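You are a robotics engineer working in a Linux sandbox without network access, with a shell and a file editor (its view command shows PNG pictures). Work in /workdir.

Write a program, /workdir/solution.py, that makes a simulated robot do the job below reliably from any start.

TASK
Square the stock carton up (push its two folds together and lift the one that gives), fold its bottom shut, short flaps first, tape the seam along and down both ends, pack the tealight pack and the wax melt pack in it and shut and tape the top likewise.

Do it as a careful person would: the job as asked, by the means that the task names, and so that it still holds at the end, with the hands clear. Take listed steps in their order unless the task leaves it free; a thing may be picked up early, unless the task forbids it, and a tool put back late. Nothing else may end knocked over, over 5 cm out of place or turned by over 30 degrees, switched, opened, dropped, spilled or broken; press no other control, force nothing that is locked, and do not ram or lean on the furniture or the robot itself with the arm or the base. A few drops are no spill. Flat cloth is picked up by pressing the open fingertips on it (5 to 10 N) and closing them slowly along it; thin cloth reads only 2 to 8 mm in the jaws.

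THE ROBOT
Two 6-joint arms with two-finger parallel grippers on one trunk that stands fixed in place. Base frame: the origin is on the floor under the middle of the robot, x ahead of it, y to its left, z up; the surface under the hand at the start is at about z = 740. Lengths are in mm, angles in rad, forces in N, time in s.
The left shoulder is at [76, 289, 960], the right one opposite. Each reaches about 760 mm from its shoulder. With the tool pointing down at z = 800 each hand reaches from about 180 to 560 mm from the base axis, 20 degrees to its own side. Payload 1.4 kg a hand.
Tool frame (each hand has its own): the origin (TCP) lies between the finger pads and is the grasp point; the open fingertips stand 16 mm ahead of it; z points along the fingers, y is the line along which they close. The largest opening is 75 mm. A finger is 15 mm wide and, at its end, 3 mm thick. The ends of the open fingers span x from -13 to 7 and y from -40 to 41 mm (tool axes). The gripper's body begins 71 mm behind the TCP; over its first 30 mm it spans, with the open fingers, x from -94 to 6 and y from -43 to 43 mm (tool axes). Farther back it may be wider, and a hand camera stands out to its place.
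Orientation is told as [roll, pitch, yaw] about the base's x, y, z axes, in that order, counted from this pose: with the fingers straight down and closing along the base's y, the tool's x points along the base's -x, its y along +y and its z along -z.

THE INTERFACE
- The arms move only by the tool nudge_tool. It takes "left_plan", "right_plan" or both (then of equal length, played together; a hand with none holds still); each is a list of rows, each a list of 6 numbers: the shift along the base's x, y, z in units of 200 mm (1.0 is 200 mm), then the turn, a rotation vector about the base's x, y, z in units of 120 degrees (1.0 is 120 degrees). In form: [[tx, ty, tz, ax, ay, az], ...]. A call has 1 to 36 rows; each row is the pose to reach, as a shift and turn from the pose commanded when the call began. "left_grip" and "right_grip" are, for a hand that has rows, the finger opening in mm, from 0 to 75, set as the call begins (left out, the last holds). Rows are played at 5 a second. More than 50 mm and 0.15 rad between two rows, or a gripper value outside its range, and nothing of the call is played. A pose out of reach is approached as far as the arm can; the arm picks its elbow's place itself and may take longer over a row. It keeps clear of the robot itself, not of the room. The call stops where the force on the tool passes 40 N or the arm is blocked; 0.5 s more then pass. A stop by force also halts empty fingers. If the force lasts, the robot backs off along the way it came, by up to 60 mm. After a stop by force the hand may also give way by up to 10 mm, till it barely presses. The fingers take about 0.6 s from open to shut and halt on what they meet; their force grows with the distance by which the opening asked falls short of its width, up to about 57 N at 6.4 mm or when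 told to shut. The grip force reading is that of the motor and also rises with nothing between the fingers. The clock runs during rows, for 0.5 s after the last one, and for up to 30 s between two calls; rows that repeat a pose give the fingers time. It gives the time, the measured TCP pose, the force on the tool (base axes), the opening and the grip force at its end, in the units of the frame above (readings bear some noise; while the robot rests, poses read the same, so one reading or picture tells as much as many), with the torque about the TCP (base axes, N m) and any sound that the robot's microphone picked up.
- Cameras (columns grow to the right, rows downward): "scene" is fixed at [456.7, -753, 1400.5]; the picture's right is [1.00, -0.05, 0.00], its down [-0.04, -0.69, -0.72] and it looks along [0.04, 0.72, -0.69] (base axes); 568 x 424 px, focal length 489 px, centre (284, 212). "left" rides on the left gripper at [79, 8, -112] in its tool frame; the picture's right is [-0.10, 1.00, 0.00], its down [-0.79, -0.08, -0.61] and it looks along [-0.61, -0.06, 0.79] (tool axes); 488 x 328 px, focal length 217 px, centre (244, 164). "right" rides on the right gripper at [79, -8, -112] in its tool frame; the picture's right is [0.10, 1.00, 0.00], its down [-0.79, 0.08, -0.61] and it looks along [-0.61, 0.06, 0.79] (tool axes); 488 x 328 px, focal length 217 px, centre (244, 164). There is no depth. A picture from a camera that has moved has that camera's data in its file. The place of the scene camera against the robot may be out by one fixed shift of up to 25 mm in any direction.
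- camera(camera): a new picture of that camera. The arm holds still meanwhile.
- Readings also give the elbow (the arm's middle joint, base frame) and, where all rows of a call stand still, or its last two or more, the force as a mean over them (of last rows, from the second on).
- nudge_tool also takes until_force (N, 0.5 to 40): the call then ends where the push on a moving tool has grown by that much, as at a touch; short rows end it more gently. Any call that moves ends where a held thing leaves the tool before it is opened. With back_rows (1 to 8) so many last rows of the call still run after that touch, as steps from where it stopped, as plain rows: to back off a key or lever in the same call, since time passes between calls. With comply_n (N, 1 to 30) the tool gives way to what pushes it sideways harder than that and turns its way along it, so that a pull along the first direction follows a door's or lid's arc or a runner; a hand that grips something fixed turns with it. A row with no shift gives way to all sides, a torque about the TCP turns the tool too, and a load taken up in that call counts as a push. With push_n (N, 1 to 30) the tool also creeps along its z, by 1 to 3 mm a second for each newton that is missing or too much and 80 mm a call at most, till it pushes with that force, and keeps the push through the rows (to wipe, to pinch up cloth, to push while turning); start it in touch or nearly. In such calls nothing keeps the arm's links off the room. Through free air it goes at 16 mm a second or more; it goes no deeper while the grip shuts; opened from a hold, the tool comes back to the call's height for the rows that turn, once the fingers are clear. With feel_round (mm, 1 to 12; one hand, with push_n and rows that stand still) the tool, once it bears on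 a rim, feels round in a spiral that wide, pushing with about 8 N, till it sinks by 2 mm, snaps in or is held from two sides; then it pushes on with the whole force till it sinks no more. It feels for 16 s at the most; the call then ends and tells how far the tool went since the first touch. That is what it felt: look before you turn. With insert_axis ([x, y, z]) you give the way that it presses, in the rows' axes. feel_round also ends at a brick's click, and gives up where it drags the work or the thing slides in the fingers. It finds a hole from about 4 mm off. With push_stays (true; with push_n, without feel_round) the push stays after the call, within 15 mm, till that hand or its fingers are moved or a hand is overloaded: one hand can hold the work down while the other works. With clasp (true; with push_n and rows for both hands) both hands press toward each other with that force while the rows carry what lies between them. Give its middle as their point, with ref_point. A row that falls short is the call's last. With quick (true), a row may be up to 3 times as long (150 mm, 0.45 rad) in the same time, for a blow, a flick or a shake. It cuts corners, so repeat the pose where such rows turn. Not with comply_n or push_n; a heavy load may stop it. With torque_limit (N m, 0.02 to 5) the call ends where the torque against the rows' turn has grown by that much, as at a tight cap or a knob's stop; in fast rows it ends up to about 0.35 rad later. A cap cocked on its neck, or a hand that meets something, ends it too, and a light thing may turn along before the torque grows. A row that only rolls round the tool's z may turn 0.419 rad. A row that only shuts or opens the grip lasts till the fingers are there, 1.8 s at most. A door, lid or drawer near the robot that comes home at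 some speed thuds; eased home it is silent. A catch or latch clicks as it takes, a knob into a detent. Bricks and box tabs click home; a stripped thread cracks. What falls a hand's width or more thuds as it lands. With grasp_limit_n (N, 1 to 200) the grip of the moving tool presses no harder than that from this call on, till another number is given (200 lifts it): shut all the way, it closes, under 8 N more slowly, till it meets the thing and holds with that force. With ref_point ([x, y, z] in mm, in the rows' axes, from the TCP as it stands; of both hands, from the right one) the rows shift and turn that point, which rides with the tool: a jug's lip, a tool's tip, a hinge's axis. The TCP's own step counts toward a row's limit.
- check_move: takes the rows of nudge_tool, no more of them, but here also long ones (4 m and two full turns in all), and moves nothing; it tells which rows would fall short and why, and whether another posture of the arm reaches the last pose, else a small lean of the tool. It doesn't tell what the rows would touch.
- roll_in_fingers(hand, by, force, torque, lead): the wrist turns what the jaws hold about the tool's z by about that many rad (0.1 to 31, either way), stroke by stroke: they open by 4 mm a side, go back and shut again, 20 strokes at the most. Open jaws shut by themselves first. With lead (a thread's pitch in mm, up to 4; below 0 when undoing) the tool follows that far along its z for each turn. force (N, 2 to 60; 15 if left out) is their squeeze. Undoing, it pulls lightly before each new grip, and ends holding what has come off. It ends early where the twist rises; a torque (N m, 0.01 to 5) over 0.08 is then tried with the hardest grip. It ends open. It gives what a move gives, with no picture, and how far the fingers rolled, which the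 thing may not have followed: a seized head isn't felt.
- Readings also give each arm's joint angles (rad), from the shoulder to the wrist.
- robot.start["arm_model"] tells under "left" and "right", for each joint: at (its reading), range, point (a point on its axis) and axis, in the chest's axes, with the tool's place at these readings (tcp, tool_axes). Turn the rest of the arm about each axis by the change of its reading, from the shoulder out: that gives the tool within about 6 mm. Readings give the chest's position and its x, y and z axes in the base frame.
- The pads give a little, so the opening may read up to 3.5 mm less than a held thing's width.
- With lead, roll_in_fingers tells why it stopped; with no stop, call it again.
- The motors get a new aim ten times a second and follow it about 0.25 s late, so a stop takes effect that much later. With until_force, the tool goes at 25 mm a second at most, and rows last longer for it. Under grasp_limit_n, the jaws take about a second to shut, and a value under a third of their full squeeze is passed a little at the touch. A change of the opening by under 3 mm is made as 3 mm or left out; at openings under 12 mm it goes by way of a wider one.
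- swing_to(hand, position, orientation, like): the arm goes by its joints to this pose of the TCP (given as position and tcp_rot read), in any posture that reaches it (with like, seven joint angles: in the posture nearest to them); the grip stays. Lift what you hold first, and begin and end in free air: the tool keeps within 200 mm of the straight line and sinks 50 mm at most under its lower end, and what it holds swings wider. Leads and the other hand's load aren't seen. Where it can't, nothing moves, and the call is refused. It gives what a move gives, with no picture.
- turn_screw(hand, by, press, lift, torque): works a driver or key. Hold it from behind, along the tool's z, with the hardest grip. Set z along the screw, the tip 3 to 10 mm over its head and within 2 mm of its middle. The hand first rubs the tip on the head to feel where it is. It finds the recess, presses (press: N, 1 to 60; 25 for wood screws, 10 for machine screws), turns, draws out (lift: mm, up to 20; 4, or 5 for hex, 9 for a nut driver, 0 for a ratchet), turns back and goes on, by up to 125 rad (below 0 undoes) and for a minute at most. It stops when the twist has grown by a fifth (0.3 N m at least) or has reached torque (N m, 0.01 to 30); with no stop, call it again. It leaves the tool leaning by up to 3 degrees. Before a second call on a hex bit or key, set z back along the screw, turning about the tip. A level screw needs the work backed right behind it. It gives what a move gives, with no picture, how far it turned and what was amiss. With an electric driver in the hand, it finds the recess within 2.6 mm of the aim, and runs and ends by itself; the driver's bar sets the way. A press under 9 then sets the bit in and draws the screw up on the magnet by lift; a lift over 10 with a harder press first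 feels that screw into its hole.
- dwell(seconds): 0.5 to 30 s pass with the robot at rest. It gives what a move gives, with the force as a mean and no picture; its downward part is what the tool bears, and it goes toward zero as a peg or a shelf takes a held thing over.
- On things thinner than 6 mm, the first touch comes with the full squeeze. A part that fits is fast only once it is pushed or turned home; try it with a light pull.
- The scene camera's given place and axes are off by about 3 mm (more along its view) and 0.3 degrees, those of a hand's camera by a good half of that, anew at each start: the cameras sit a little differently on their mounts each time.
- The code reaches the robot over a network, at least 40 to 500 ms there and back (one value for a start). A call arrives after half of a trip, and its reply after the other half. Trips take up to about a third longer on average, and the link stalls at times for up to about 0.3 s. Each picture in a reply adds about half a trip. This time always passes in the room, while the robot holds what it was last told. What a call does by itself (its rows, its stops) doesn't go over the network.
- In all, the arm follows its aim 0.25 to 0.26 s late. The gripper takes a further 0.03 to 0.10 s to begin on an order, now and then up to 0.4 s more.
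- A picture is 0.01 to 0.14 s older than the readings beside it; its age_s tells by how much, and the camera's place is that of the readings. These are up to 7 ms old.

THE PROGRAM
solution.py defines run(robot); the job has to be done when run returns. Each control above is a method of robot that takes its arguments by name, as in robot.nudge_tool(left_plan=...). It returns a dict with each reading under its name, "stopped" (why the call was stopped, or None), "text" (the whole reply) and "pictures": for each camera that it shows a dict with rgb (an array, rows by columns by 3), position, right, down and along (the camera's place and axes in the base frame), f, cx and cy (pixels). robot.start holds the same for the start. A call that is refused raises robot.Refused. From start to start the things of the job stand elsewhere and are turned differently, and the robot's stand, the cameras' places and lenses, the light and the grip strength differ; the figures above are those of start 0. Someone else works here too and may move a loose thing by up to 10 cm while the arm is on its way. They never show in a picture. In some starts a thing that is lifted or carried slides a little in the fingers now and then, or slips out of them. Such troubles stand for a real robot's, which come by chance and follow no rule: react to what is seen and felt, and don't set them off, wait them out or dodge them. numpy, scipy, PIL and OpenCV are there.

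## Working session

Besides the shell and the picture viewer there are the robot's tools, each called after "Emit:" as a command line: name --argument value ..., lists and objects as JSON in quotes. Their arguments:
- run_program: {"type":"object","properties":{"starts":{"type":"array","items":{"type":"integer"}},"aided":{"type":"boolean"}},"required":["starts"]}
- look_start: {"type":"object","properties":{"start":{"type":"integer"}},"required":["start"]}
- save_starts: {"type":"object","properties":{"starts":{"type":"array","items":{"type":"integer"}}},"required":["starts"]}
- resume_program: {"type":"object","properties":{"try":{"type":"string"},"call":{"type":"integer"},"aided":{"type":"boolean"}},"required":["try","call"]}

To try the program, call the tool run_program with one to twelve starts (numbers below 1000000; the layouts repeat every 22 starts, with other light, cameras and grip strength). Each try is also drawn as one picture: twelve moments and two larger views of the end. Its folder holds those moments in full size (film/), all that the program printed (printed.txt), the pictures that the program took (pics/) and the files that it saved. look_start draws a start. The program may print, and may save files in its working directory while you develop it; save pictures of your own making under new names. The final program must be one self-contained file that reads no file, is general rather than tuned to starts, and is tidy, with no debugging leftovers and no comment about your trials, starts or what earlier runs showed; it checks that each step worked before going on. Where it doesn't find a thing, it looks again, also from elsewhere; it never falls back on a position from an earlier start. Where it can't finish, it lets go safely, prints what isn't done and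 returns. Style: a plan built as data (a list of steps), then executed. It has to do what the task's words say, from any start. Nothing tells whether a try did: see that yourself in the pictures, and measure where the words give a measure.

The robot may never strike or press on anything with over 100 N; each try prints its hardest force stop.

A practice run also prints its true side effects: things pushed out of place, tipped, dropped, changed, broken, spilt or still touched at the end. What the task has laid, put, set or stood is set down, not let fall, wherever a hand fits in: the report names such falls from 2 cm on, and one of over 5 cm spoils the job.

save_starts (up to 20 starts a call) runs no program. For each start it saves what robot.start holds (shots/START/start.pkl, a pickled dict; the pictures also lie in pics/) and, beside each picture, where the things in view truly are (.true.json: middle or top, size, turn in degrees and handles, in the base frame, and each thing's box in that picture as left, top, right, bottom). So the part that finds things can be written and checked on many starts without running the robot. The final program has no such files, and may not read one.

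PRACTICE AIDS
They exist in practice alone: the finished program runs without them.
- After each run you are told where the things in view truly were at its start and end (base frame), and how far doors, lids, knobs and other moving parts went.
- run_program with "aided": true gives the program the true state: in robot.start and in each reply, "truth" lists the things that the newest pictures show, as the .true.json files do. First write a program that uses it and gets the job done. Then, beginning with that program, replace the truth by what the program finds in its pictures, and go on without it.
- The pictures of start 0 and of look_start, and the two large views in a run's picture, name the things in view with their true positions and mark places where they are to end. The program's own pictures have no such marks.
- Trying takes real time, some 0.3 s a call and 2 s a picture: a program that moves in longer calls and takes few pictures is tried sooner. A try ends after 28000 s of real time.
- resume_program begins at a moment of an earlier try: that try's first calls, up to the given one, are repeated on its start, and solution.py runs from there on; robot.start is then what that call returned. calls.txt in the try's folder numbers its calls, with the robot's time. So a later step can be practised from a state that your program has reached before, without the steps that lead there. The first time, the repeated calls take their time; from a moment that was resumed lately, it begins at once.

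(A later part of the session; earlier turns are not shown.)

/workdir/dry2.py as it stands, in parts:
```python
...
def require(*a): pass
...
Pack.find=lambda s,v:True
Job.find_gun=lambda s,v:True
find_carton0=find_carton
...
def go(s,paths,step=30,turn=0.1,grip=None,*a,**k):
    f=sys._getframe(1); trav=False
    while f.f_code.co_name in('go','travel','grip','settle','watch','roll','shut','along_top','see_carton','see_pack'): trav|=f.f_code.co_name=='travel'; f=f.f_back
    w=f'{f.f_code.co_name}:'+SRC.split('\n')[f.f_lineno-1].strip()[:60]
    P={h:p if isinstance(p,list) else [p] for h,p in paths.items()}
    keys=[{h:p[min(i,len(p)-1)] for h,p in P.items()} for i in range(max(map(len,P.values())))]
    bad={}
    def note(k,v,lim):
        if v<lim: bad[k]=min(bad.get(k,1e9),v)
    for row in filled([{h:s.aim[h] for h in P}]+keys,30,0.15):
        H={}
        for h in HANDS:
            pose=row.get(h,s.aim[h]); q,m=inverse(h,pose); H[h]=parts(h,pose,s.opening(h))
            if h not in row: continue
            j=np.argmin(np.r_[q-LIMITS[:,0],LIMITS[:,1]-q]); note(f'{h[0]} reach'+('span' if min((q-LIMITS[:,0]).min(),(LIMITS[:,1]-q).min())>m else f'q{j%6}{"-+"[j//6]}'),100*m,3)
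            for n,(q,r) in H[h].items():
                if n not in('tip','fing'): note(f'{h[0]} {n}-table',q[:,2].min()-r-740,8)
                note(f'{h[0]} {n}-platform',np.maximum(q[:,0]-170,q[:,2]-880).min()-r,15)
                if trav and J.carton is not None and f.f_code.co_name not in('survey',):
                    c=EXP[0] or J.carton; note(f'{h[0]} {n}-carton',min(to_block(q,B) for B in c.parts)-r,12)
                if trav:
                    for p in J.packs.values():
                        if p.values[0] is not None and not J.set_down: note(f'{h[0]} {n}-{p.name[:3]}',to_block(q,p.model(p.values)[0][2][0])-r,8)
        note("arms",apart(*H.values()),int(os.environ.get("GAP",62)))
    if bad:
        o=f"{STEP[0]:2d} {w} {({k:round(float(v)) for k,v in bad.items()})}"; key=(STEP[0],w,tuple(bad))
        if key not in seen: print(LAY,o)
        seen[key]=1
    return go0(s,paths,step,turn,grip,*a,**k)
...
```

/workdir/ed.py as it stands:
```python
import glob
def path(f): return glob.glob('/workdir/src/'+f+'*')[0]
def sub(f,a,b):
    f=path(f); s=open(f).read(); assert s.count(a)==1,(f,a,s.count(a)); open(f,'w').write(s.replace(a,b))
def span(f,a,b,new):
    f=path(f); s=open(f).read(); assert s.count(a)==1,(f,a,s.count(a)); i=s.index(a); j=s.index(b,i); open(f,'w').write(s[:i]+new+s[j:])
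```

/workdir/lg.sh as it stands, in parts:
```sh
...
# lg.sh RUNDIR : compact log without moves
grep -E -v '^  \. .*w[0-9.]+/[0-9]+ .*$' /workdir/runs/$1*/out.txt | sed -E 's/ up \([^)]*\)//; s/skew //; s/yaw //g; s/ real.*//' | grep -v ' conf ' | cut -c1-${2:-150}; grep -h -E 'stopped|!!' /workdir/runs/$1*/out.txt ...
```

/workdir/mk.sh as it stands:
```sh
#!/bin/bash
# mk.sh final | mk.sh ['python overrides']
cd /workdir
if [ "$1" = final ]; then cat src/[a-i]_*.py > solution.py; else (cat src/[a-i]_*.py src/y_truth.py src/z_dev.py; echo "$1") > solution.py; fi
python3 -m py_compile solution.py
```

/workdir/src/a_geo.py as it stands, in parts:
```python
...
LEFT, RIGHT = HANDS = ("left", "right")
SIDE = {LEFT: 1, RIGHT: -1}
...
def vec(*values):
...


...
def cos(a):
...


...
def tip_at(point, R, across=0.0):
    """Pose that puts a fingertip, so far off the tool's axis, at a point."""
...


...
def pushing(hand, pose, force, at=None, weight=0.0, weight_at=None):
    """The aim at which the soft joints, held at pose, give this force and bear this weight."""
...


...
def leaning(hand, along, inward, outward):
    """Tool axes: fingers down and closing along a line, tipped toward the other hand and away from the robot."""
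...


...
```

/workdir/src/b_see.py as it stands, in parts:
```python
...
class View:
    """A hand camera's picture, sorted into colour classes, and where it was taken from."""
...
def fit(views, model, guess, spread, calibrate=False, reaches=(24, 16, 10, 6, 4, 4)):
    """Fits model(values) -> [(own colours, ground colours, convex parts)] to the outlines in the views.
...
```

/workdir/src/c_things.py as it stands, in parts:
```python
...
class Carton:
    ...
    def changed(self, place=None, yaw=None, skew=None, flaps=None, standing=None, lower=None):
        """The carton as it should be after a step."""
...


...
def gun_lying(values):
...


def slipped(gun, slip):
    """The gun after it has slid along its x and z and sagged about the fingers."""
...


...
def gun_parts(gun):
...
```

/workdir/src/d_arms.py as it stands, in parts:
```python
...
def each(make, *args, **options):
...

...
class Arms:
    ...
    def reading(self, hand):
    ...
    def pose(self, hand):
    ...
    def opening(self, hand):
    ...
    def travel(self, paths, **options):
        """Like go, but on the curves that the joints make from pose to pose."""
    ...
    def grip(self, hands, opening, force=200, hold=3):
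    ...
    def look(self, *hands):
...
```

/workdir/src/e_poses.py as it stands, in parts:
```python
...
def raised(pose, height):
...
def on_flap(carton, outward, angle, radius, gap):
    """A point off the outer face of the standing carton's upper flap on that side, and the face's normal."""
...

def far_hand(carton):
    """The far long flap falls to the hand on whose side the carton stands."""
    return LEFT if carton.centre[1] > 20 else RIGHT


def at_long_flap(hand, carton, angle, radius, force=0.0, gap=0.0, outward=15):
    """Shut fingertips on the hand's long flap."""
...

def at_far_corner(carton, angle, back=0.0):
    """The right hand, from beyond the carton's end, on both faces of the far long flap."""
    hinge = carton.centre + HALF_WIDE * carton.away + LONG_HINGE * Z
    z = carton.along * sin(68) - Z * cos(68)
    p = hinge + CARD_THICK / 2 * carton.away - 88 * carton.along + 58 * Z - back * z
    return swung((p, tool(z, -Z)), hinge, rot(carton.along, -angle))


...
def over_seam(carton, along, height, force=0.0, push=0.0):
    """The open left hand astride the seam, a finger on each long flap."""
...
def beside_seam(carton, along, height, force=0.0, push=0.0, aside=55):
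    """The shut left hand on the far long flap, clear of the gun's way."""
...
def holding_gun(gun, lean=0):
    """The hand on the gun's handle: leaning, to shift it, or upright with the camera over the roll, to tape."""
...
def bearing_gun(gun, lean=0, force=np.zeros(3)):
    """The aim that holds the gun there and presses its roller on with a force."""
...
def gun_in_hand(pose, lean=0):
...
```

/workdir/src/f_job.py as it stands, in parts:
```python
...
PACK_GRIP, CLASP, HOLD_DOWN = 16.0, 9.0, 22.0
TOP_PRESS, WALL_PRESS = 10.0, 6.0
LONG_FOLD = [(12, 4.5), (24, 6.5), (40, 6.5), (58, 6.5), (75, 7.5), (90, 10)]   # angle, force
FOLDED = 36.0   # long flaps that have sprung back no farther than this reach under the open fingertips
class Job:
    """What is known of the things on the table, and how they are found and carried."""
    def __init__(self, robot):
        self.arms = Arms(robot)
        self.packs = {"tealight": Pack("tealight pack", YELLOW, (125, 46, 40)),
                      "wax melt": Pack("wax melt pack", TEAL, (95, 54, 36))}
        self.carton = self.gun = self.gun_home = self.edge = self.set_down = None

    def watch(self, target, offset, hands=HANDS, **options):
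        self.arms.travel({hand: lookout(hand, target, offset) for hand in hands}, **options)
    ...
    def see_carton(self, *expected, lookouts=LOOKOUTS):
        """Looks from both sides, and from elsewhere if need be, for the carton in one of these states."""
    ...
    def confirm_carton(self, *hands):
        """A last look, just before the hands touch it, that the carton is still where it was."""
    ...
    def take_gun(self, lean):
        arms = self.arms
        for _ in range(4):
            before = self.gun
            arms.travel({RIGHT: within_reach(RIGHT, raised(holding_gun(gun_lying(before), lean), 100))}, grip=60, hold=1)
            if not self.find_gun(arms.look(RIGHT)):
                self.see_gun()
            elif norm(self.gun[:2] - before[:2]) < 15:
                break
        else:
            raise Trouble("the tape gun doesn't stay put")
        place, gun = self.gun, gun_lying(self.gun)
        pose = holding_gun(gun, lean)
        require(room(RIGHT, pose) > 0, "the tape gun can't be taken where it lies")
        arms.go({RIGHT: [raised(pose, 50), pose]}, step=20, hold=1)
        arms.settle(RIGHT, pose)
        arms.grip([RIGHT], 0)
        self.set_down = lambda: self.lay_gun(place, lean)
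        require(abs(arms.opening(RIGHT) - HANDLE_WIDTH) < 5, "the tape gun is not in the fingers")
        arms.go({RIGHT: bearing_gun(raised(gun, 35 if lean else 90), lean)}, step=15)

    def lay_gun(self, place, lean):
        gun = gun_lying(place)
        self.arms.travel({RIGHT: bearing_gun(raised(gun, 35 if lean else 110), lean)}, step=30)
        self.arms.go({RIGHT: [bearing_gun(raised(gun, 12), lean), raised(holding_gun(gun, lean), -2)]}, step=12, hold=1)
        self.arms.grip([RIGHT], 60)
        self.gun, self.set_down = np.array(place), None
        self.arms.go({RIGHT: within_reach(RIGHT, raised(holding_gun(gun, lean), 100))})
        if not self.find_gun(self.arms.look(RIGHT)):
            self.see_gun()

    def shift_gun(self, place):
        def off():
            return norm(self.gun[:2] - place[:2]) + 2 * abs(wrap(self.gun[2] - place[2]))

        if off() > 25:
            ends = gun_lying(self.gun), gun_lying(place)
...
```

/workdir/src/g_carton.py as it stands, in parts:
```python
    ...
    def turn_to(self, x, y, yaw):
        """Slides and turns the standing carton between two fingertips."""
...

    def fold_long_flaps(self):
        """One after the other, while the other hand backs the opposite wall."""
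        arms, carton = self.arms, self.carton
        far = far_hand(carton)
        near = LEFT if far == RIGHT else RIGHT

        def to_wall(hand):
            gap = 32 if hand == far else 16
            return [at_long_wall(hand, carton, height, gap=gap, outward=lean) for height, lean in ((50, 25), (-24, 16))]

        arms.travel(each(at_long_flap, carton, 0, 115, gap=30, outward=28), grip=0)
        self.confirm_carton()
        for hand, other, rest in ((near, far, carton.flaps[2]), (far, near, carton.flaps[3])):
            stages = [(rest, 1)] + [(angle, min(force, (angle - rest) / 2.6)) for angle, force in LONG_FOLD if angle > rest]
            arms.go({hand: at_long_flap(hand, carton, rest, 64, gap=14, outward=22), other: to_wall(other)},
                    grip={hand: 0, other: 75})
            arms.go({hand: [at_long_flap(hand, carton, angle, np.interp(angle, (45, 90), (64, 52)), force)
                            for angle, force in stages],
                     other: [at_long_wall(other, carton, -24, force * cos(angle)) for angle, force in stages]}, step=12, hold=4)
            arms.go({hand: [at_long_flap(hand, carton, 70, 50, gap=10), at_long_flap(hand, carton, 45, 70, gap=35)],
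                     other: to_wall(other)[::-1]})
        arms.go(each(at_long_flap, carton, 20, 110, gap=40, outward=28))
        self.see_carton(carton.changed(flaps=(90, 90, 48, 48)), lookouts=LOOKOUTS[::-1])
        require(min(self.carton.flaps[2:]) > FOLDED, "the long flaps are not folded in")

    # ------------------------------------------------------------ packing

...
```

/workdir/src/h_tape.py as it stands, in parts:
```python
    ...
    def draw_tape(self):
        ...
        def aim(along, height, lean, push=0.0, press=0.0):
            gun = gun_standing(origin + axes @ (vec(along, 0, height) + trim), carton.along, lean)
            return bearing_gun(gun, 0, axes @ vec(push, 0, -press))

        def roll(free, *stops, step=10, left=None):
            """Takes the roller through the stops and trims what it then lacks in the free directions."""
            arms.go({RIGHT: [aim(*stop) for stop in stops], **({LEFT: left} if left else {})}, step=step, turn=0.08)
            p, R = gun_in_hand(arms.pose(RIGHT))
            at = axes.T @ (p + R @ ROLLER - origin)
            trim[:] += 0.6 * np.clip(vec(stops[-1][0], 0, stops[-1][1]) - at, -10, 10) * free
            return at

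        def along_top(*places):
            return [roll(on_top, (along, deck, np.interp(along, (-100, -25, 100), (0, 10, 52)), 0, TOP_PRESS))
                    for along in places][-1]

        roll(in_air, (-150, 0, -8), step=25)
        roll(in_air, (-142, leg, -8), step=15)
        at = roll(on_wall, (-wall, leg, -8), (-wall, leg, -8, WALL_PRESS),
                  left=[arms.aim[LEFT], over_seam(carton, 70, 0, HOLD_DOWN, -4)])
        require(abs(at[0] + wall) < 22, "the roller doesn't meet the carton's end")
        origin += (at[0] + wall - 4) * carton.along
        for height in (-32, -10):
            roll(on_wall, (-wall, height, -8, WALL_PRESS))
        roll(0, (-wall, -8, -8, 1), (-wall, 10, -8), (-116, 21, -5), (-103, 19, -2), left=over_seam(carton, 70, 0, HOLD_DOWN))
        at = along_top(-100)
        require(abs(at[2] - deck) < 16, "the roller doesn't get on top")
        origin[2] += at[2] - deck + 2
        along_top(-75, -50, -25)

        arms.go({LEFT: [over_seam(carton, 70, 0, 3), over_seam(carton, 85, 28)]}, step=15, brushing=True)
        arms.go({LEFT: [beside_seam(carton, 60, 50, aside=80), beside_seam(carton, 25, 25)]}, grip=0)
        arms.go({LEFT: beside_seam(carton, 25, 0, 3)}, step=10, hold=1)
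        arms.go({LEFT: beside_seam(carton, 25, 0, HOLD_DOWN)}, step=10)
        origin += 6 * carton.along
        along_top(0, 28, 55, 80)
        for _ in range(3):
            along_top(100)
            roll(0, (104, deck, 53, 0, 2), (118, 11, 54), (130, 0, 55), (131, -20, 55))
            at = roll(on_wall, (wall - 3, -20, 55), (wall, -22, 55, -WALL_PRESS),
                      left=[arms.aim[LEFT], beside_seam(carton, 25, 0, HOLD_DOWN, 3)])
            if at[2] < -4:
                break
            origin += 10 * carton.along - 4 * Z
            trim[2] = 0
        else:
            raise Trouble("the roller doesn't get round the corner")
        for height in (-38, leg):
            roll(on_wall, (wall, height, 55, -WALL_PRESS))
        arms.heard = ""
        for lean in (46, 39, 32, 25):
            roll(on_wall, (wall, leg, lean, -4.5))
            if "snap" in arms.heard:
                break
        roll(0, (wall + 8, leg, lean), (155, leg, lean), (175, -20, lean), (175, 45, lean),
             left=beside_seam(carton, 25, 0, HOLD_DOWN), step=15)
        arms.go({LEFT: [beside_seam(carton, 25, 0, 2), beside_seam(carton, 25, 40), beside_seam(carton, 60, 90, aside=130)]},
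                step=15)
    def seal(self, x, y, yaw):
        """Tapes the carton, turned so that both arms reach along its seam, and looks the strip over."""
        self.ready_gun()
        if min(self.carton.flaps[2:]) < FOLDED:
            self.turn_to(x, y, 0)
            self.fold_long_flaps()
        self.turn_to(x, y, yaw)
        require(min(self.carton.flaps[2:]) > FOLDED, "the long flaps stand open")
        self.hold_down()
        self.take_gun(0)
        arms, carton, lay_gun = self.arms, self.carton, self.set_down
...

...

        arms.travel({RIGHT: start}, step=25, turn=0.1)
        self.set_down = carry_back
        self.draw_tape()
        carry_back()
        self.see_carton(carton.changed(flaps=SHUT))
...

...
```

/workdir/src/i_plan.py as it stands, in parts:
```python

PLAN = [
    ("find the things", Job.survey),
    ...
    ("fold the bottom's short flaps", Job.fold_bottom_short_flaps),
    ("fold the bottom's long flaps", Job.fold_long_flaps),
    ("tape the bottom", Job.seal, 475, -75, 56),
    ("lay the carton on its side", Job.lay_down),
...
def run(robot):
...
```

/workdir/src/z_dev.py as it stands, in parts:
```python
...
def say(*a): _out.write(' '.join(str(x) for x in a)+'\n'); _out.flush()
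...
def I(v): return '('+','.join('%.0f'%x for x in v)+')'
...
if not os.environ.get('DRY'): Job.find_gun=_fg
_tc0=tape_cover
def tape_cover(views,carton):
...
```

```bash
cd /workdir && python3 - <<'EOF'
from ed import *
span('e','def far_hand(carton):','def at_far_corner','''def at_long_flap(hand, carton, angle, radius, force=0.0, gap=0.0):
    """Shut fingertips on a long flap of the turned carton: the left hand's is the far one."""
    point, normal = on_flap(carton, SIDE[hand] * carton.away, angle, radius, gap)
    R = leaning(hand, carton.away, 40, 40 if hand == LEFT else 10)
    return pushing(hand, tip_at(point - 6 * carton.along, R), -force * normal)


''')
span('g','    def fold_long_flaps(self):','    # ------------------------------------------------------------ packing','''    def fold_long_flaps(self, *place):
        """One after the other, while the other hand backs the opposite wall."""
        self.turn_to(*place)
        arms, carton = self.arms, self.carton

        def at_wall(hand, force=0.0, gap=0.0):
            return at_long_flap(hand, carton, 0, -12, force, gap)

        arms.travel(each(at_long_flap, carton, 0, 100, gap=50), grip=0)
        self.confirm_carton()
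        for hand, other, rest in ((RIGHT, LEFT, carton.flaps[2]), (LEFT, RIGHT, carton.flaps[3])):
            stages = [(rest, 1)] + [(angle, min(force, (angle - rest) / 2.6)) for angle, force in LONG_FOLD if angle > rest]
            arms.go({hand: at_long_flap(hand, carton, rest, 64, gap=18), other: at_wall(other, gap=18)})
            arms.go({hand: [at_long_flap(hand, carton, angle, np.interp(angle, (45, 90), (64, 52)), force)
                            for angle, force in stages],
                     other: [at_wall(other, force * cos(angle)) for angle, force in stages]}, step=12, hold=4)
            arms.go({hand: [at_long_flap(hand, carton, 70, 50, gap=10), at_long_flap(hand, carton, 35, 70, gap=35),
                            at_long_flap(hand, carton, 0, 60, gap=30)], other: at_wall(other, gap=30)})
        arms.go(each(at_long_flap, carton, 0, 100, gap=60))
        self.see_carton(carton.changed(flaps=(90, 90, 48, 48)))
        require(min(self.carton.flaps[2:]) > FOLDED, "the long flaps are not folded in")

''')
sub('i','Job.fold_long_flaps),\n    ("tape the bottom", Job.seal, 475, -75, 56)','Job.fold_long_flaps, *BOTTOM_PLACE),\n    ("tape the bottom", Job.seal, *BOTTOM_PLACE)')
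sub('i','Job.fold_long_flaps),\n    ("tape the top", Job.seal, 488, -5, 56)','Job.fold_long_flaps, *TOP_PLACE),\n    ("tape the top", Job.seal, *TOP_PLACE)')
sub('i','PLAN = [','BOTTOM_PLACE, TOP_PLACE = (475, -75, 56), (488, -5, 56)   # x, y, yaw at which both arms reach along the seam\nPLAN = [')

# gun in hand
sub('f','''        self.carton = self.gun = self.gun_home = self.edge = self.set_down = None
''','''        self.carton = self.gun = self.gun_home = self.edge = self.set_down = None
        self.slip = np.zeros(3)
''')
span('f','''        arms.go({RIGHT: bearing_gun(raised(gun, 35 if lean else 90), lean)}, step=15)''','''        self.gun, self.set_down = np.array(place), None''','''        arms.go({RIGHT: bearing_gun(raised(gun, 35 if lean else 90), lean)}, step=15)

    def see_slip(self, lean):
        """Sees how far the gun has slid and sagged in the fingers."""
        views = self.arms.look(RIGHT)
        held = gun_in_hand(views[0].pose, lean)
        fits = [fit(views, lambda slip: gun_parts(slipped(held, slip)), vec(0, 0, sag), vec(6, 4, 10)) for sag in (0, 14, 28)]
        slip, agreement = max(fits, key=lambda result: result[1])
        self.slip = slip * (agreement > 0.5)

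    def lay_gun(self, place, lean):
        self.arms.travel({RIGHT: bearing_gun(raised(gun_lying(place), 50 if lean else 110), lean)}, step=30)
        self.see_slip(lean)
        gun = slipped(gun_lying(place), -self.slip * (abs(self.slip[2]) > 6))
        self.arms.go({RIGHT: [bearing_gun(raised(gun, 12), lean), raised(holding_gun(gun, lean), -2)]}, step=12, hold=1)
        self.arms.grip([RIGHT], 60)
''')
sub('f','TOP_PRESS, WALL_PRESS = 10.0, 6.0','TOP_PRESS, WALL_PRESS, MOST_WALL_PRESS = 10.0, 7.5, 10.0')

sub('h','''            return bearing_gun(gun, 0, axes @ vec(push, 0, -press))''','''            return bearing_gun(slipped(gun, -self.slip), 0, axes @ vec(push, 0, -press))''')
sub('h','''            p, R = gun_in_hand(arms.pose(RIGHT))
            at =''','''            p, R = slipped(gun_in_hand(arms.pose(RIGHT)), self.slip)
            at =''')
sub('h','''        roll(in_air, (-150, 0, -8), step=25)
''','''        def along_end(side, lean, *heights):
            """Rolls along an end wall, and once more with more force where the tape isn't heard to run."""
            for start, stop in zip(heights, heights[1:]):
                arms.heard = ""
                roll(on_wall, (side * wall, stop, lean, -side * WALL_PRESS))
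                if "rip" not in arms.heard:
                    roll(on_wall, *[(side * wall, height, lean, -side * MOST_WALL_PRESS) for height in (start, stop)])

        roll(in_air, (-150, 0, -8), step=25)
''')
sub('h','''        for height in (-32, -10):
            roll(on_wall, (-wall, height, -8, WALL_PRESS))
''','''        along_end(-1, -8, leg, -32)
        roll(on_wall, (-wall, -10, -8, WALL_PRESS))
''')
sub('h','over_seam(carton, 70, 0, HOLD_DOWN, -4)','over_seam(carton, 70, 0, HOLD_DOWN, -5)')
sub('h','beside_seam(carton, 25, 0, HOLD_DOWN, 3)','beside_seam(carton, 25, 0, HOLD_DOWN, 4)')
sub('h','''        for height in (-38, leg):
            roll(on_wall, (wall, height, 55, -WALL_PRESS))
''','''        along_end(1, 55, -22, -38, leg)
''')
sub('h','''            self.turn_to(x, y, 0)
            self.fold_long_flaps()
''','''            self.fold_long_flaps(x, y, yaw)
''')
sub('h','''        self.set_down = carry_back
''','''        self.set_down = carry_back
        self.see_slip(0)
''')
sub('z','''_tc0=tape_cover''','''_ss0=Job.see_slip
def _ss(s,lean):
    _ss0(s,lean); v=View(RIGHT,s.arms.robot.pic['pictures'][RIGHT],s.arms.reading(RIGHT),s.arms.opening(RIGHT),s.arms.calibration[RIGHT]); held=gun_in_hand(v.pose,lean); t=_truth.get('blue tape gun')
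    say(f" slip #{len(_log)-1} {I(s.slip)} q{fit([v],lambda x:gun_parts(slipped(held,x)),s.slip,vec(6,4,10))[1]:.2f}",t and f"TRUE centre {I(held[1].T@(t['centre']-held[0]))} handle {I(held[1].T@(t['handles'][0]-held[0]))} tilt {t['tilt']}")
if not os.environ.get('DRY'): Job.see_slip=_ss
_tc0=tape_cover''')
sub('z',"'along_top',","'along_top','along_end',")
EOF
sed -i "s/^Job.find_gun=lambda s,v:True/Job.find_gun=lambda s,v:True\nJob.see_slip=lambda s,l:None/; s/'along_top',/'along_top','along_end',/" dry2.py
GAP=45 python3 dry2.py 9 4 | grep -E '^[0-9]+ +(7|15|8|16) |calls' | cut -c1-190
```

```text
9 calls 301 rows 2680
4 calls 316 rows 2845
```

```bash
cd /workdir && ./mk.sh 'ATTEMPTS=2;TRUST_TAPE=False'
```

```text
(no output)
```

Emit:
run_program --starts '[9,0]' --aided true

```text
start 9: the program ran to its end; ended at 808 s after 410 calls; force stops 0; side effects: none; picture: runs/064_start9/film.png
truly, at the start (base frame, mm): stock carton middle [473.0, -70.0, 742.0], turned -90.0 degrees; tealight pack middle [422.0, 255.0, 760.0], turned 95.0 degrees; stock carton inside top [428.0, -70.0, 823.0], turned -90.0 degrees; wax melt pack middle [617.0, 223.0, 758.0], turned -167.0 degrees; blue tape gun middle [502.0, -491.0, 769.0], turned 10.0 degrees; stock carton back bottom flap middle [382.0, -230.0, 751.0], turned to 0.0 degrees (shut 90.0, open 0.0); stock carton back wall middle [473.0, -230.0, 751.0], turned to 178.0 degrees (shut 90.0, open 0.0); stock carton back top flap middle [564.0, -230.0, 751.0], turned to 0.0 degrees (shut 90.0, open 0.0)
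truly, at the end (base frame, mm): stock carton middle [567.0, -15.0, 792.0], turned -92.0 degrees; stock carton right top flap middle [481.0, -86.0, 834.0], turned to 96.7 degrees (shut 90.0, open 0.0); stock carton right wall middle [481.0, -127.0, 792.0], turned to 87.7 degrees (shut 90.0, open 0.0); stock carton left top flap middle [490.0, 56.0, 839.0], turned to 90.0 degrees (shut 90.0, open 0.0); stock carton left wall middle [490.0, 97.0, 792.0], turned to 87.7 degrees (shut 90.0, open 0.0); stock carton back top flap middle [444.0, -16.0, 843.0], turned to 90.2 degrees (shut 90.0, open 0.0); blue tape gun middle [500.0, -493.0, 769.0], turned 9.0 degrees; stock carton back wall middle [404.0, -15.0, 792.0], turned to 92.3 degrees (shut 90.0, open 0.0); stock carton front top flap middle [527.0, -13.0, 843.0], turned to 90.3 degrees (shut 90.0, open 0.0)
truly, parts that move: stock carton back bottom flap turns from 90 (shut) to 0 (open) degrees: 0 at the start, 0 to 90.5 on the way, 90 at the end; stock carton back wall turns from 90 (shut) to 0 (open) degrees: 178 at the start, 45 to 178 on the way, 92.3 at the end; stock carton back top flap turns from 90 (shut) to 0 (open) degrees: 0 at the start, -2.3 to 90.3 on the way, 90.2 at the end; stock carton left bottom flap turns from 90 (shut) to 0 (open) degrees: 0 at the start, -2.2 to 161.3 on the way, 89.7 at the end; stock carton left wall turns from 90 (shut) to 0 (open) degrees: 2 at the start, 2 to 135 on the way, 87.7 at the end; stock carton front bottom flap turns from 90 (shut) to 0 (open) degrees: 0 at the start, -1 to 90.4 on the way, 90 at the end; stock carton left top flap turns from 90 (shut) to 0 (open) degrees: 0 at the start, -18.1 to 117.3 on the way, 90 at the end; stock carton front top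 flap turns from 90 (shut) to 0 (open) degrees: 0 at the start, -0.5 to 90.3 on the way, 90.3 at the end

start 0: the program ran to its end; ended at 978 s after 479 calls; force stops 0; side effects: none; picture: runs/064_start0/film.png
truly, at the start (base frame, mm): tealight pack middle [432.0, 136.0, 760.0], turned -108.0 degrees; stock carton inside top [443.0, -152.0, 823.0], turned -82.0 degrees; wax melt pack middle [639.0, 92.0, 758.0], turned 118.0 degrees; stock carton left bottom flap middle [396.0, -128.0, 748.0], turned to 0.0 degrees (shut 90.0, open 0.0); stock carton front bottom flap middle [396.0, -159.0, 742.0], turned to 0.0 degrees (shut 90.0, open 0.0); stock carton left wall middle [482.0, -116.0, 748.0], turned to 2.0 degrees (shut 90.0, open 0.0); stock carton back bottom flap middle [420.0, -317.0, 751.0], turned to 0.0 degrees (shut 90.0, open 0.0); stock carton right bottom flap middle [428.0, -346.0, 745.0], turned to -0.0 degrees (shut 90.0, open 0.0); stock carton back wall middle [510.0, -304.0, 751.0], turned to 178.0 degrees (shut 90.0, open 0.0); stock carton left top flap middle [569.0, -103.0, 748.0], turned to 0.0 degrees (shut 90.0, open 0.0); stock carton front top flap middle [577.0, -132.0, 742.0], turned to 0.0 degrees (shut 90.0, open 0.0); stock carton back top flap middle [600.0, -290.0, 751.0], turned to 0.0 degrees (shut 90.0, open 0.0); stock carton right top flap middle [601.0, -321.0, 745.0], turned to -0.0 degrees (shut 90.0, open 0.0); blue tape gun middle [502.0, -491.0, 769.0], turned 10.0 degrees
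truly, at the end (base frame, mm): stock carton middle [564.0, -2.0, 792.0], turned -88.0 degrees; stock carton right top flap middle [484.0, -80.0, 833.0], turned to 98.1 degrees (shut 90.0, open 0.0); stock carton right wall middle [487.0, -120.0, 792.0], turned to 87.6 degrees (shut 90.0, open 0.0); stock carton left wall middle [477.0, 103.0, 792.0], turned to 87.6 degrees (shut 90.0, open 0.0); stock carton left top flap middle [481.0, 63.0, 839.0], turned to 90.0 degrees (shut 90.0, open 0.0); stock carton back top flap middle [441.0, -13.0, 843.0], turned to 90.2 degrees (shut 90.0, open 0.0); blue tape gun middle [504.0, -496.0, 769.0], turned 9.0 degrees; stock carton back wall middle [400.0, -15.0, 792.0], turned to 92.4 degrees (shut 90.0, open 0.0); stock carton front top flap middle [523.0, -3.0, 843.0], turned to 90.3 degrees (shut 90.0, open 0.0)
truly, parts that move: stock carton left bottom flap turns from 90 (shut) to 0 (open) degrees: 0 at the start, -0.9 to 162.5 on the way, 89.7 at the end; stock carton front bottom flap turns from 90 (shut) to 0 (open) degrees: 0 at the start, -1.5 to 90.4 on the way, 90 at the end; stock carton left wall turns from 90 (shut) to 0 (open) degrees: 2 at the start, 2 to 135 on the way, 87.6 at the end; stock carton back bottom flap turns from 90 (shut) to 0 (open) degrees: 0 at the start, -0.1 to 90.5 on the way, 90 at the end; stock carton right bottom flap turns from 90 (shut) to 0 (open) degrees: -0 at the start, -2.3 to 160.9 on the way, 89.7 at the end; stock carton back wall turns from 90 (shut) to 0 (open) degrees: 178 at the start, 45 to 178 on the way, 92.4 at the end; stock carton left top flap turns from 90 (shut) to 0 (open) degrees: 0 at the start, -17.9 to 115.9 on the way, 90 at the end; stock carton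 front top flap turns from 90 (shut) to 0 (open) degrees: 0 at the start, -2.3 to 90.3 on the way, 90.3 at the end
Could not fold the bottom's short flaps: stopped in row 20 (right hand): the held thing left the tool; the commanded pose is now the measured one
Could not pack the tealight pack: stopped in row 5 (left hand): the held thing left the tool; the commanded pose is now the measured one
Could not fold the top's long flaps: a pose was out of reach
```

```bash
cd /workdir && for s in 9 0; do grep -E '^ slip|^ tape|PRINT|stopped|!!|^== (7|8|15|16|17)' runs/064_start$s/out.txt | sed -E 's/ real.*//' | cut -c1-200; done; grep -E 'fold_long' runs/064_start9/out.txt | sed -E 's/^  \. fold_long_flaps://; s/ w[0-9.]+\/[0-9]+//g; s/\|([LR])\([^)]*\) e/\1/g' | cut -c1-140
```

```text
 slip #19 (4,2,1) q0.83 TRUE centre (3,-0,1) handle (-91,-18,0) tilt 0
== 7 fold the bottom's long flaps call 122 t217
== 8 tape the bottom call 146 t265
 slip #45 (4,0,-1) q0.70 TRUE centre (7,6,5) handle (-86,-11,4) tilt 89
 slip #46 (2,3,1) q0.68 TRUE centre (2,-0,0) handle (-92,-17,-0) tilt 1
 tape [1.0, 1.0, 1.0] []
== 15 fold the top's long flaps call 310 t602
  !! reach fold_long_flaps:1344 left -0.00 [[0.12, 1.22, 0.24, 1.22, 0.72, -0.06]]
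== 16 tape the top call 334 t648
 slip #92 (2,-1,-1) q0.84 TRUE centre (6,7,4) handle (-87,-11,3) tilt 90
  !! reach draw_tape:1469 left -0.03 [[0.01, 1.26, 0.31, 1.56, 0.49, -0.07]]
 slip #93 (2,2,6) q0.77 TRUE centre (2,1,-7) handle (-90,-18,1) tilt 5
 tape [1.0, 1.0, 1.0] []
== 17 put the tape gun back call 398 t784
 slip #104 (3,2,1) q0.85 TRUE centre (1,-3,-0) handle (-93,-20,-0) tilt 1
 slip #24 (3,3,1) q0.78 TRUE centre (3,0,-1) handle (-90,-17,-1) tilt 1
  . push_short_flaps:1264 c127 t244 |L(421,30,893) e(0,0,0) F(-1,-0,1) w75.0/0 box(430,-73)2 a87 160/124/-2/-0 stopped in row 20 (right hand): the held thing left the tool; the commanded pose is now t
PRINT Could not fold the bottom's short flaps: stopped in row 20 (right hand): the held thing left the tool; the commanded pose is now the measured one
== 7 fold the bottom's long flaps call 157 t293
== 8 tape the bottom call 181 t343
 slip #54 (9,-0,-0) q0.73 TRUE centre (12,-2,0) handle (-82,-18,1) tilt 90
 slip #55 (5,3,0) q0.60 TRUE centre (8,0,0) handle (-86,-16,-0) tilt 1
 tape [1.0, 1.0, 1.0] []
  . put_in:1370 c295 t582 |L(430,402,865) e(0,0,0) F(0,0,-0) w17.6/0 box(451,91)-5 a88 -12/-12/0/1 stopped in row 5 (left hand): the held thing left the tool; the commanded pose is now the measured on
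PRINT Could not pack the tealight pack: stopped in row 5 (left hand): the held thing left the tool; the commanded pose is now the measured one
== 15 fold the top's long flaps call 360 t728
PRINT Could not fold the top's long flaps: a pose was out of reach
== 15 fold the top's long flaps call 390 t784
== 16 tape the top call 403 t811
 slip #109 (3,1,-1) q0.76 TRUE centre (6,-2,2) handle (-88,-19,2) tilt 90
  !! reach draw_tape:1469 left -0.04 [[0.03, 1.29, 0.24, 1.58, 0.49, -0.05]]
 slip #110 (3,3,0) q0.61 TRUE centre (5,-0,1) handle (-88,-17,-1) tilt 1
 tape [1.0, 1.0, 1.0] []
== 17 put the tape gun back call 467 t953
 slip #121 (4,-0,6) q0.63 TRUE centre (2,-0,1) handle (-91,-18,3) tilt 0
1334 c134 t240 L(-1,5,-3) F(-3,-1,-1) R(1,-0,0) F(4,0,3) box(477,-77)55 a88 98/93/-1/1 
1338 c137 t242 R(0,0,-1) F(-0,-2,3) L(-5,6,-5) F(1,0,-0) box(477,-77)55 a88 98/93/-1/1 
1339 c138 t248 R(36,21,51) F(1,1,12) L(-0,6,-1) F(2,-1,-0) box(478,-77)56 a88 98/93/90/1 
1342 c139 t250 R(1,0,1) F(6,1,2) L(-1,4,-3) F(-7,1,-1) box(480,-77)56 a88 98/93/48/1 
1338 c140 t251 L(-3,3,-1) F(-6,2,-3) R(-0,1,0) F(1,-1,3) box(480,-77)56 a88 98/93/48/1 
1339 c141 t257 L(20,-18,63) F(-0,1,13) R(0,-2,-1) F(-1,-0,1) box(481,-75)56 a88 98/93/48/90 
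1342 c142 t259 L(-3,5,-4) F(-13,2,-4) R(0,-0,-1) F(4,2,1) box(482,-77)56 a88 98/93/48/49 
1344 c143 t261 L(-9,6,-37) F(-11,1,-4) R(1,1,1) F(-1,1,-4) box(482,-77)56 a88 98/93/48/49 
1334 c322 t625 L(14,-3,5) F(-13,0,-2) R(0,-1,0) F(1,1,0) box(499,-18)53 a88 97/88/29/-1 
1338 c325 t627 R(-3,-2,-4) F(-4,-1,0) L(15,-4,17) F(2,1,2) box(499,-18)53 a88 97/88/29/-1 
1339 c326 t632 R(43,27,54) F(2,-0,12) L(12,-1,4) F(5,-0,-2) box(500,-17)53 a88 97/90/29/90 
1342 c327 t634 R(-1,0,-1) F(6,4,0) L(13,-2,5) F(-8,-0,0) box(500,-17)53 a88 97/88/29/48 
1338 c328 t636 L(10,-2,2) F(4,1,-2) R(-0,-0,-0) F(-0,-1,3) box(500,-17)53 a88 97/88/29/48 
1339 c329 t640 L(29,-18,54) F(-1,1,10) R(1,-1,-1) F(-1,-1,2) box(504,-12)54 a88 97/90/90/48 
1342 c330 t642 L(12,-3,5) F(-14,-0,-1) R(-1,-1,-2) F(4,2,-1) box(504,-12)54 a88 97/89/48/48 
  !! reach fold_long_flaps:1344 left -0.00 [[0.12, 1.22, 0.24, 1.22, 0.72, -0.06]]
1344 c331 t644 L(-0,0,-26) F(-8,-0,-0) R(1,0,1) F(-1,1,-2) box(504,-12)54 a88 97/89/48/48 
```

View /workdir/runs/064_start9/film.png

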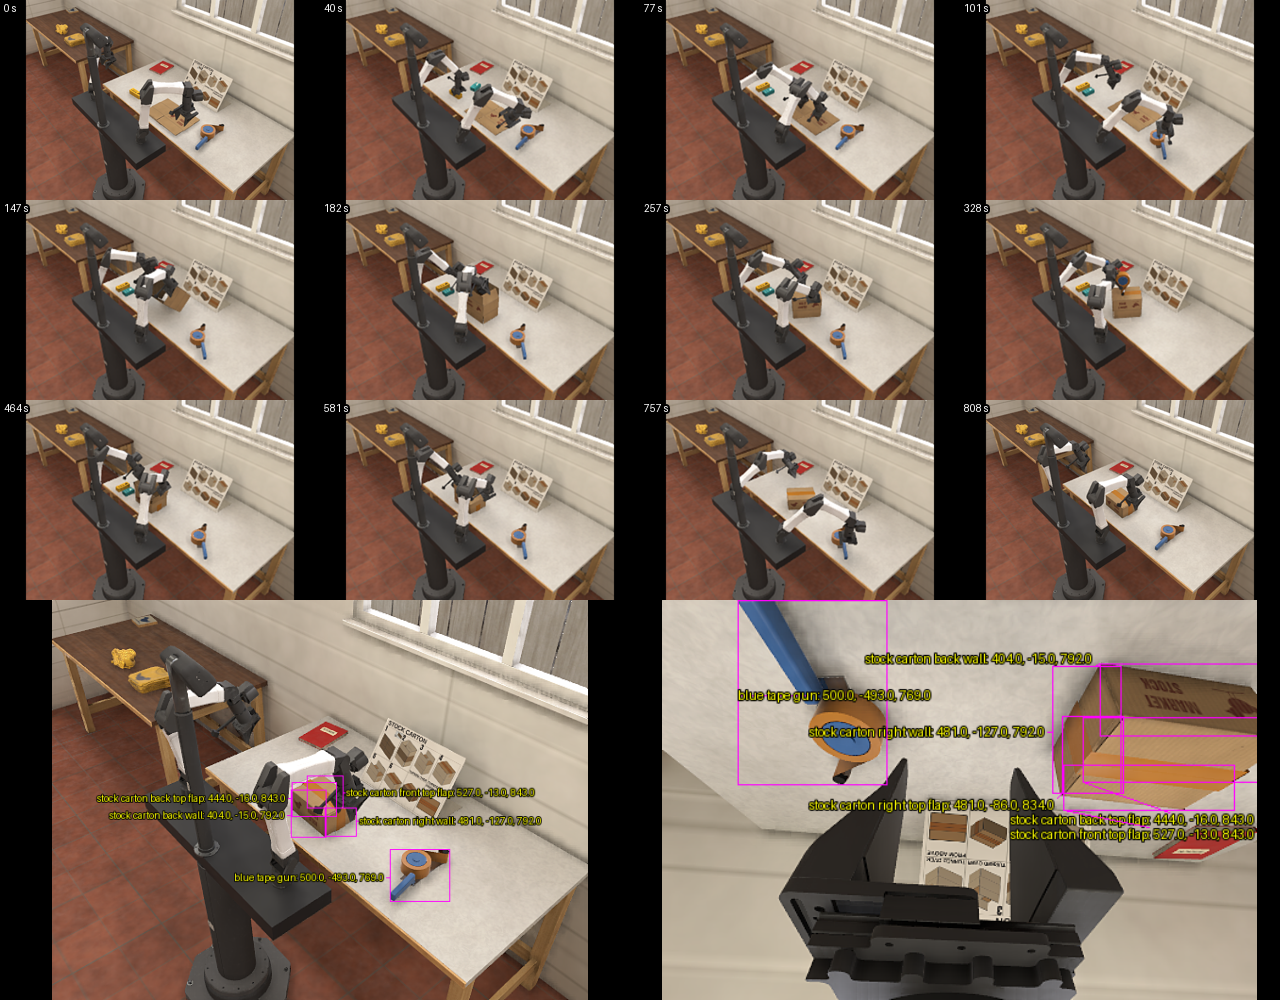

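```bash
cd /workdir; cp -r src /workdir/src_064; grep -n -B7 -A14 'Could not pack' runs/064_start0/out.txt | sed -E 's/ box.*(stopped)/ \1/; s/ box\(.*//' | cut -c1-150; grep -B4 -A3 "Could not fold the top" runs/064_start0/out.txt | cut -c1-260; sed -n 1469p runs/064_start0/solution.py
```

```text
270-  . put_in:1360 c289 t568 |R(326,-300,1010) e(-4,0,0) F(6,2,4) w39.6/0
271-  . take_pack:970 c290 t572 |L(411,418,847) e(1,0,1) F(1,0,2) w74.6/0 
272- tealight pack #77 q1.00 (399,419,-0) TRUE (404,420,760) 0.0 tilt 0
273-  . take_pack:979 c292 t574 |L(410,420,775) e(1,1,-1) F(1,-0,0) w74.6/0 
274-  . take_pack:981 c293 t578 |L(408,419,773) e(-2,1,-3) F(-2,-1,0) w45.1/14 
275-  . take_pack:984 c294 t580 |L(409,421,820) e(-1,1,-5) F(0,-0,-5) w45.1/14 
276-  . put_in:1370 c295 t582 |L(430,402,865) e(0,0,0) F(0,0,-0) w17.6/0 stopped in row 5 (left hand): the held thing left the tool; the commanded pos
277:PRINT Could not pack the tealight pack: stopped in row 5 (left hand): the held thing left the tool; the commanded pose is now the measured one
278-  . back_off:1514 c296 t584 |L(431,402,865) e(1,0,-0) F(-3,-0,-1) w32.6/0 
279-  . back_off:1515 c297 t586 |L(428,404,985) e(-0,-1,0) F(3,-0,-1) w32.6/0 
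280-  . back_off:1514 c298 t587 |R(322,-299,1010) e(-3,0,-0) F(1,0,0) w54.6/0 
281-  . back_off:1515 c299 t589 |R(304,-300,1129) e(-3,0,3) F(-0,1,-4) w54.6/0 
282-  . see_carton:906 c300 t592 |L(348,228,1007) e(1,-1,-0) F(4,1,3) w32.6/0 |R(345,-46,1010) e(-2,3,2) F(-1,-2,0) w54.6/0 
283- carton #79 see_ q0.93 (450,90,794) yaw -5 skew -3 (-10,-12,3,1) TRUE (451,91,793) yaw -5 up (0,-0,100) a 88 top -12/-12/0/1 bot 95/91/90/90
284-== 12 pack the tealight pack call 303 t592 real 539 cpu 21
285-  . put_in:1360 c304 t596 |R(332,-297,1013) e(2,3,3) F(3,1,3) w54.6/0
286-  . take_pack:970 c305 t600 |L(410,420,847) e(0,1,1) F(1,0,2) w75.0/0 
287- tealight pack #80 q1.00 (414,413,-17) TRUE (419,414,760) -17.0 tilt 0
288-  . take_pack:970 c307 t603 |L(424,410,847) e(-0,1,1) F(0,1,2) w75.0/0 
289- tealight pack #81 q1.00 (416,411,-17) TRUE (419,414,760) -17.0 tilt 0
290-  . take_pack:979 c309 t605 |L(424,408,776) e(-1,0,-0) F(-1,0,2) w75.0/0 
291-  . take_pack:981 c310 t609 |L(424,408,774) e(-1,0,-2) F(1,0,2) w45.4/10 
  . fold_long_flaps:1338 c378 t764 |L(559,40,927) e(15,-6,6) F(8,-2,-0) w0.0/40 |R(436,-106,846) e(-0,0,1) F(1,-1,2) w0.0/43 box(498,-19)52 a88 98/88/29/48 
  . fold_long_flaps:1339 c379 t768 |L(526,13,857) e(30,-24,57) F(1,1,11) w0.0/40 |R(448,-92,845) e(2,-1,-0) F(0,0,2) w0.0/44 box(501,-14)52 a88 98/90/90/48 
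  . fold_long_flaps:1342 c380 t771 |L(586,77,920) e(14,-5,5) F(-12,1,-2) w0.0/41 |R(427,-114,844) e(-1,1,-2) F(3,2,-2) w0.0/44 box(502,-14)52 a88 98/89/48/48 
  . fold_long_flaps:1344 c381 t772 |L(592,100,937) e(0,0,0) F(-8,-0,-1) w0.0/40 |R(409,-139,958) e(0,0,0) F(-1,1,-3) w0.0/44 box(502,-14)52 a88 98/89/48/48 left hand out of reach, approached as far as the arm can: row 4 (row 4: the arm can't take that pose fro
PRINT Could not fold the top's long flaps: a pose was out of reach
  . back_off:1514 c382 t774 |L(592,100,931) e(-0,1,-6) F(-5,0,-0) w15.0/0 
  . back_off:1515 c383 t776 |L(581,142,1024) e(0,1,-10) F(-5,-0,-3) w15.0/0 
  . back_off:1514 c384 t777 |R(412,-140,967) e(3,-1,8) F(0,2,-3) w15.0/0 
        arms.go({LEFT: [beside_seam(carton, 25, 0, 2), beside_seam(carton, 25, 40), beside_seam(carton, 60, 90, aside=130)]},
```

```bash
cd /workdir; awk '/^== 15/,/^== 16/' runs/064_start9/out.txt | sed -E 's/^  \. //; s/ w[0-9.]+\/[0-9]+//g; s/ F\([^)]*\)//g; s/ up \([^)]*\)//; s/ a88.*//' | cut -c1-130 | head -30;  awk '/^== 16/,/^== 17/' runs/064_start9/out.txt | grep -E '\|L' | sed -E 's/^  \. //; s/ w[0-9.]+\/[0-9]+//g; s/ F\([^)]*\)//g; s/ up \([^)]*\)//; s/\|R.*//; s/ (read|box).*//' | cut -c1-130 | head -20
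```

```text
== 15 fold the top's long flaps call 310 t602 real 577 cpu 21
clasp:1191 c311 t605 |L(455,258,932) e(11,-4,6) |R(425,-84,926) e(-1,-1,-1) 
 carton #83 conf q0.92 (446,88,794) yaw -3 skew -4 (90,95,-2,30) TRUE (444,84,792) yaw -3 a 88 top 97/88/29/-1 bot -/90/90/90
clasp:1193 c314 t607 |L(456,216,826) e(13,-1,9) |R(431,-39,818) e(1,0,0) 
clasp:1194 c315 t609 |L(453,210,825) e(24,31,-3) |R(432,-31,822) e(1,-36,-23) 
turn_to:1209 c316 t613 |L(415,70,827) e(-22,32,-35) |R(586,-90,814) e(53,-37,8) 
turn_to:1211 c317 t615 |L(380,76,822) e(12,-2,4) |R(598,-95,812) e(0,1,0) 
turn_to:1212 c318 t617 |L(332,57,924) e(11,-1,6) |R(597,-145,909) e(-0,-0,-0) 
see_carton:906 c319 t620 |L(397,131,1013) e(12,-2,5) |R(385,-146,1007) e(-0,-2,-0) 
 carton #85 see_ q0.97 (502,-10,794) yaw 52 skew -3 (88,91,-1,29) TRUE (499,-18,793) yaw 53 a 88 top 97/88/29/-1 bot 90/90/90/90
fold_long_flaps:1334 c322 t625 |L(599,101,960) e(14,-3,5) |R(417,-126,958) e(0,-1,0) box(499,-18)53
 carton #87 conf q0.92 (500,-11,794) yaw 53 skew -3 (88,91,-3,30) TRUE (499,-18,792) yaw 53 a 88 top 97/88/29/-1 bot -/90/90/90
fold_long_flaps:1338 c325 t627 |R(433,-103,917) e(-3,-2,-4) |L(581,76,859) e(15,-4,17) box(499,-18)53
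fold_long_flaps:1339 c326 t632 |R(481,-43,857) e(43,27,54) |L(567,65,847) e(12,-1,4) box(500,-17)53
fold_long_flaps:1342 c327 t634 |R(429,-109,917) e(-1,0,-1) |L(586,87,848) e(13,-2,5) box(500,-17)53
fold_long_flaps:1338 c328 t636 |L(555,51,923) e(10,-2,2) |R(436,-100,845) e(-0,-0,-0) box(500,-17)53
fold_long_flaps:1339 c329 t640 |L(526,24,855) e(29,-18,54) |R(449,-87,845) e(1,-1,-1) box(504,-12)54
fold_long_flaps:1342 c330 t642 |L(585,86,920) e(12,-3,5) |R(428,-110,843) e(-1,-1,-2) box(504,-12)54
  !! reach fold_long_flaps:1344 left -0.00 [[0.12, 1.22, 0.24, 1.22, 0.72, -0.06]]
fold_long_flaps:1344 c331 t644 |L(590,113,929) e(-0,0,-26) |R(412,-133,958) e(1,0,1) box(504,-12)54
see_carton:906 c332 t648 |L(415,126,1014) e(16,-3,6) |R(401,-148,1008) e(1,0,0) 
 carton #89 see_ q0.97 (504,-4,794) yaw 54 skew -3 (89,88,55,50) TRUE (504,-12,792) yaw 54 a 88 top 97/89/48/48 bot 90/90/90/90
== 16 tape the top call 334 t648 real 617 cpu 22
hold_down:1388 c335 t650 |L(451,42,966) e(12,-2,6)
hold_down:1390 c337 t652 |L(448,44,889) e(21,-8,23)
hold_down:1392 c338 t657 |L(430,60,848) e(95,-54,84)
draw_tape:1432 c350 t685 
draw_tape:1438 c353 t691 
draw_tape:1444 c358 t702 |L(439,50,893) e(13,-3,5)
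draw_tape:1445 c359 t706 |L(528,68,889) e(12,-1,8)
draw_tape:1446 c360 t707 |L(526,69,855) e(12,-3,15)
draw_tape:1447 c361 t710 |L(526,70,849) e(43,-29,109)
draw_tape:1453 c368 t725 
draw_tape:1467 c372 t732 
draw_tape:1469 c373 t736 |L(551,147,942) e(18,-3,-5)
see_carton:906 c382 t764 |L(415,133,1013) e(13,-1,5) 
clasp:1191 c385 t768 |L(385,137,935) e(12,-2,6) 
clasp:1193 c388 t770 |L(422,114,824) e(12,0,6) 
clasp:1194 c389 t772 |L(427,111,825) e(-35,21,-33) 
turn_to:1209 c390 t776 |L(491,112,823) e(16,33,-11) 
turn_to:1211 c391 t778 |L(491,138,817) e(9,-3,0) 
turn_to:1212 c392 t780 |L(451,163,922) e(11,-4,6) 
see_carton:906 c393 t782 |L(398,134,1014) e(13,-0,6) 
```

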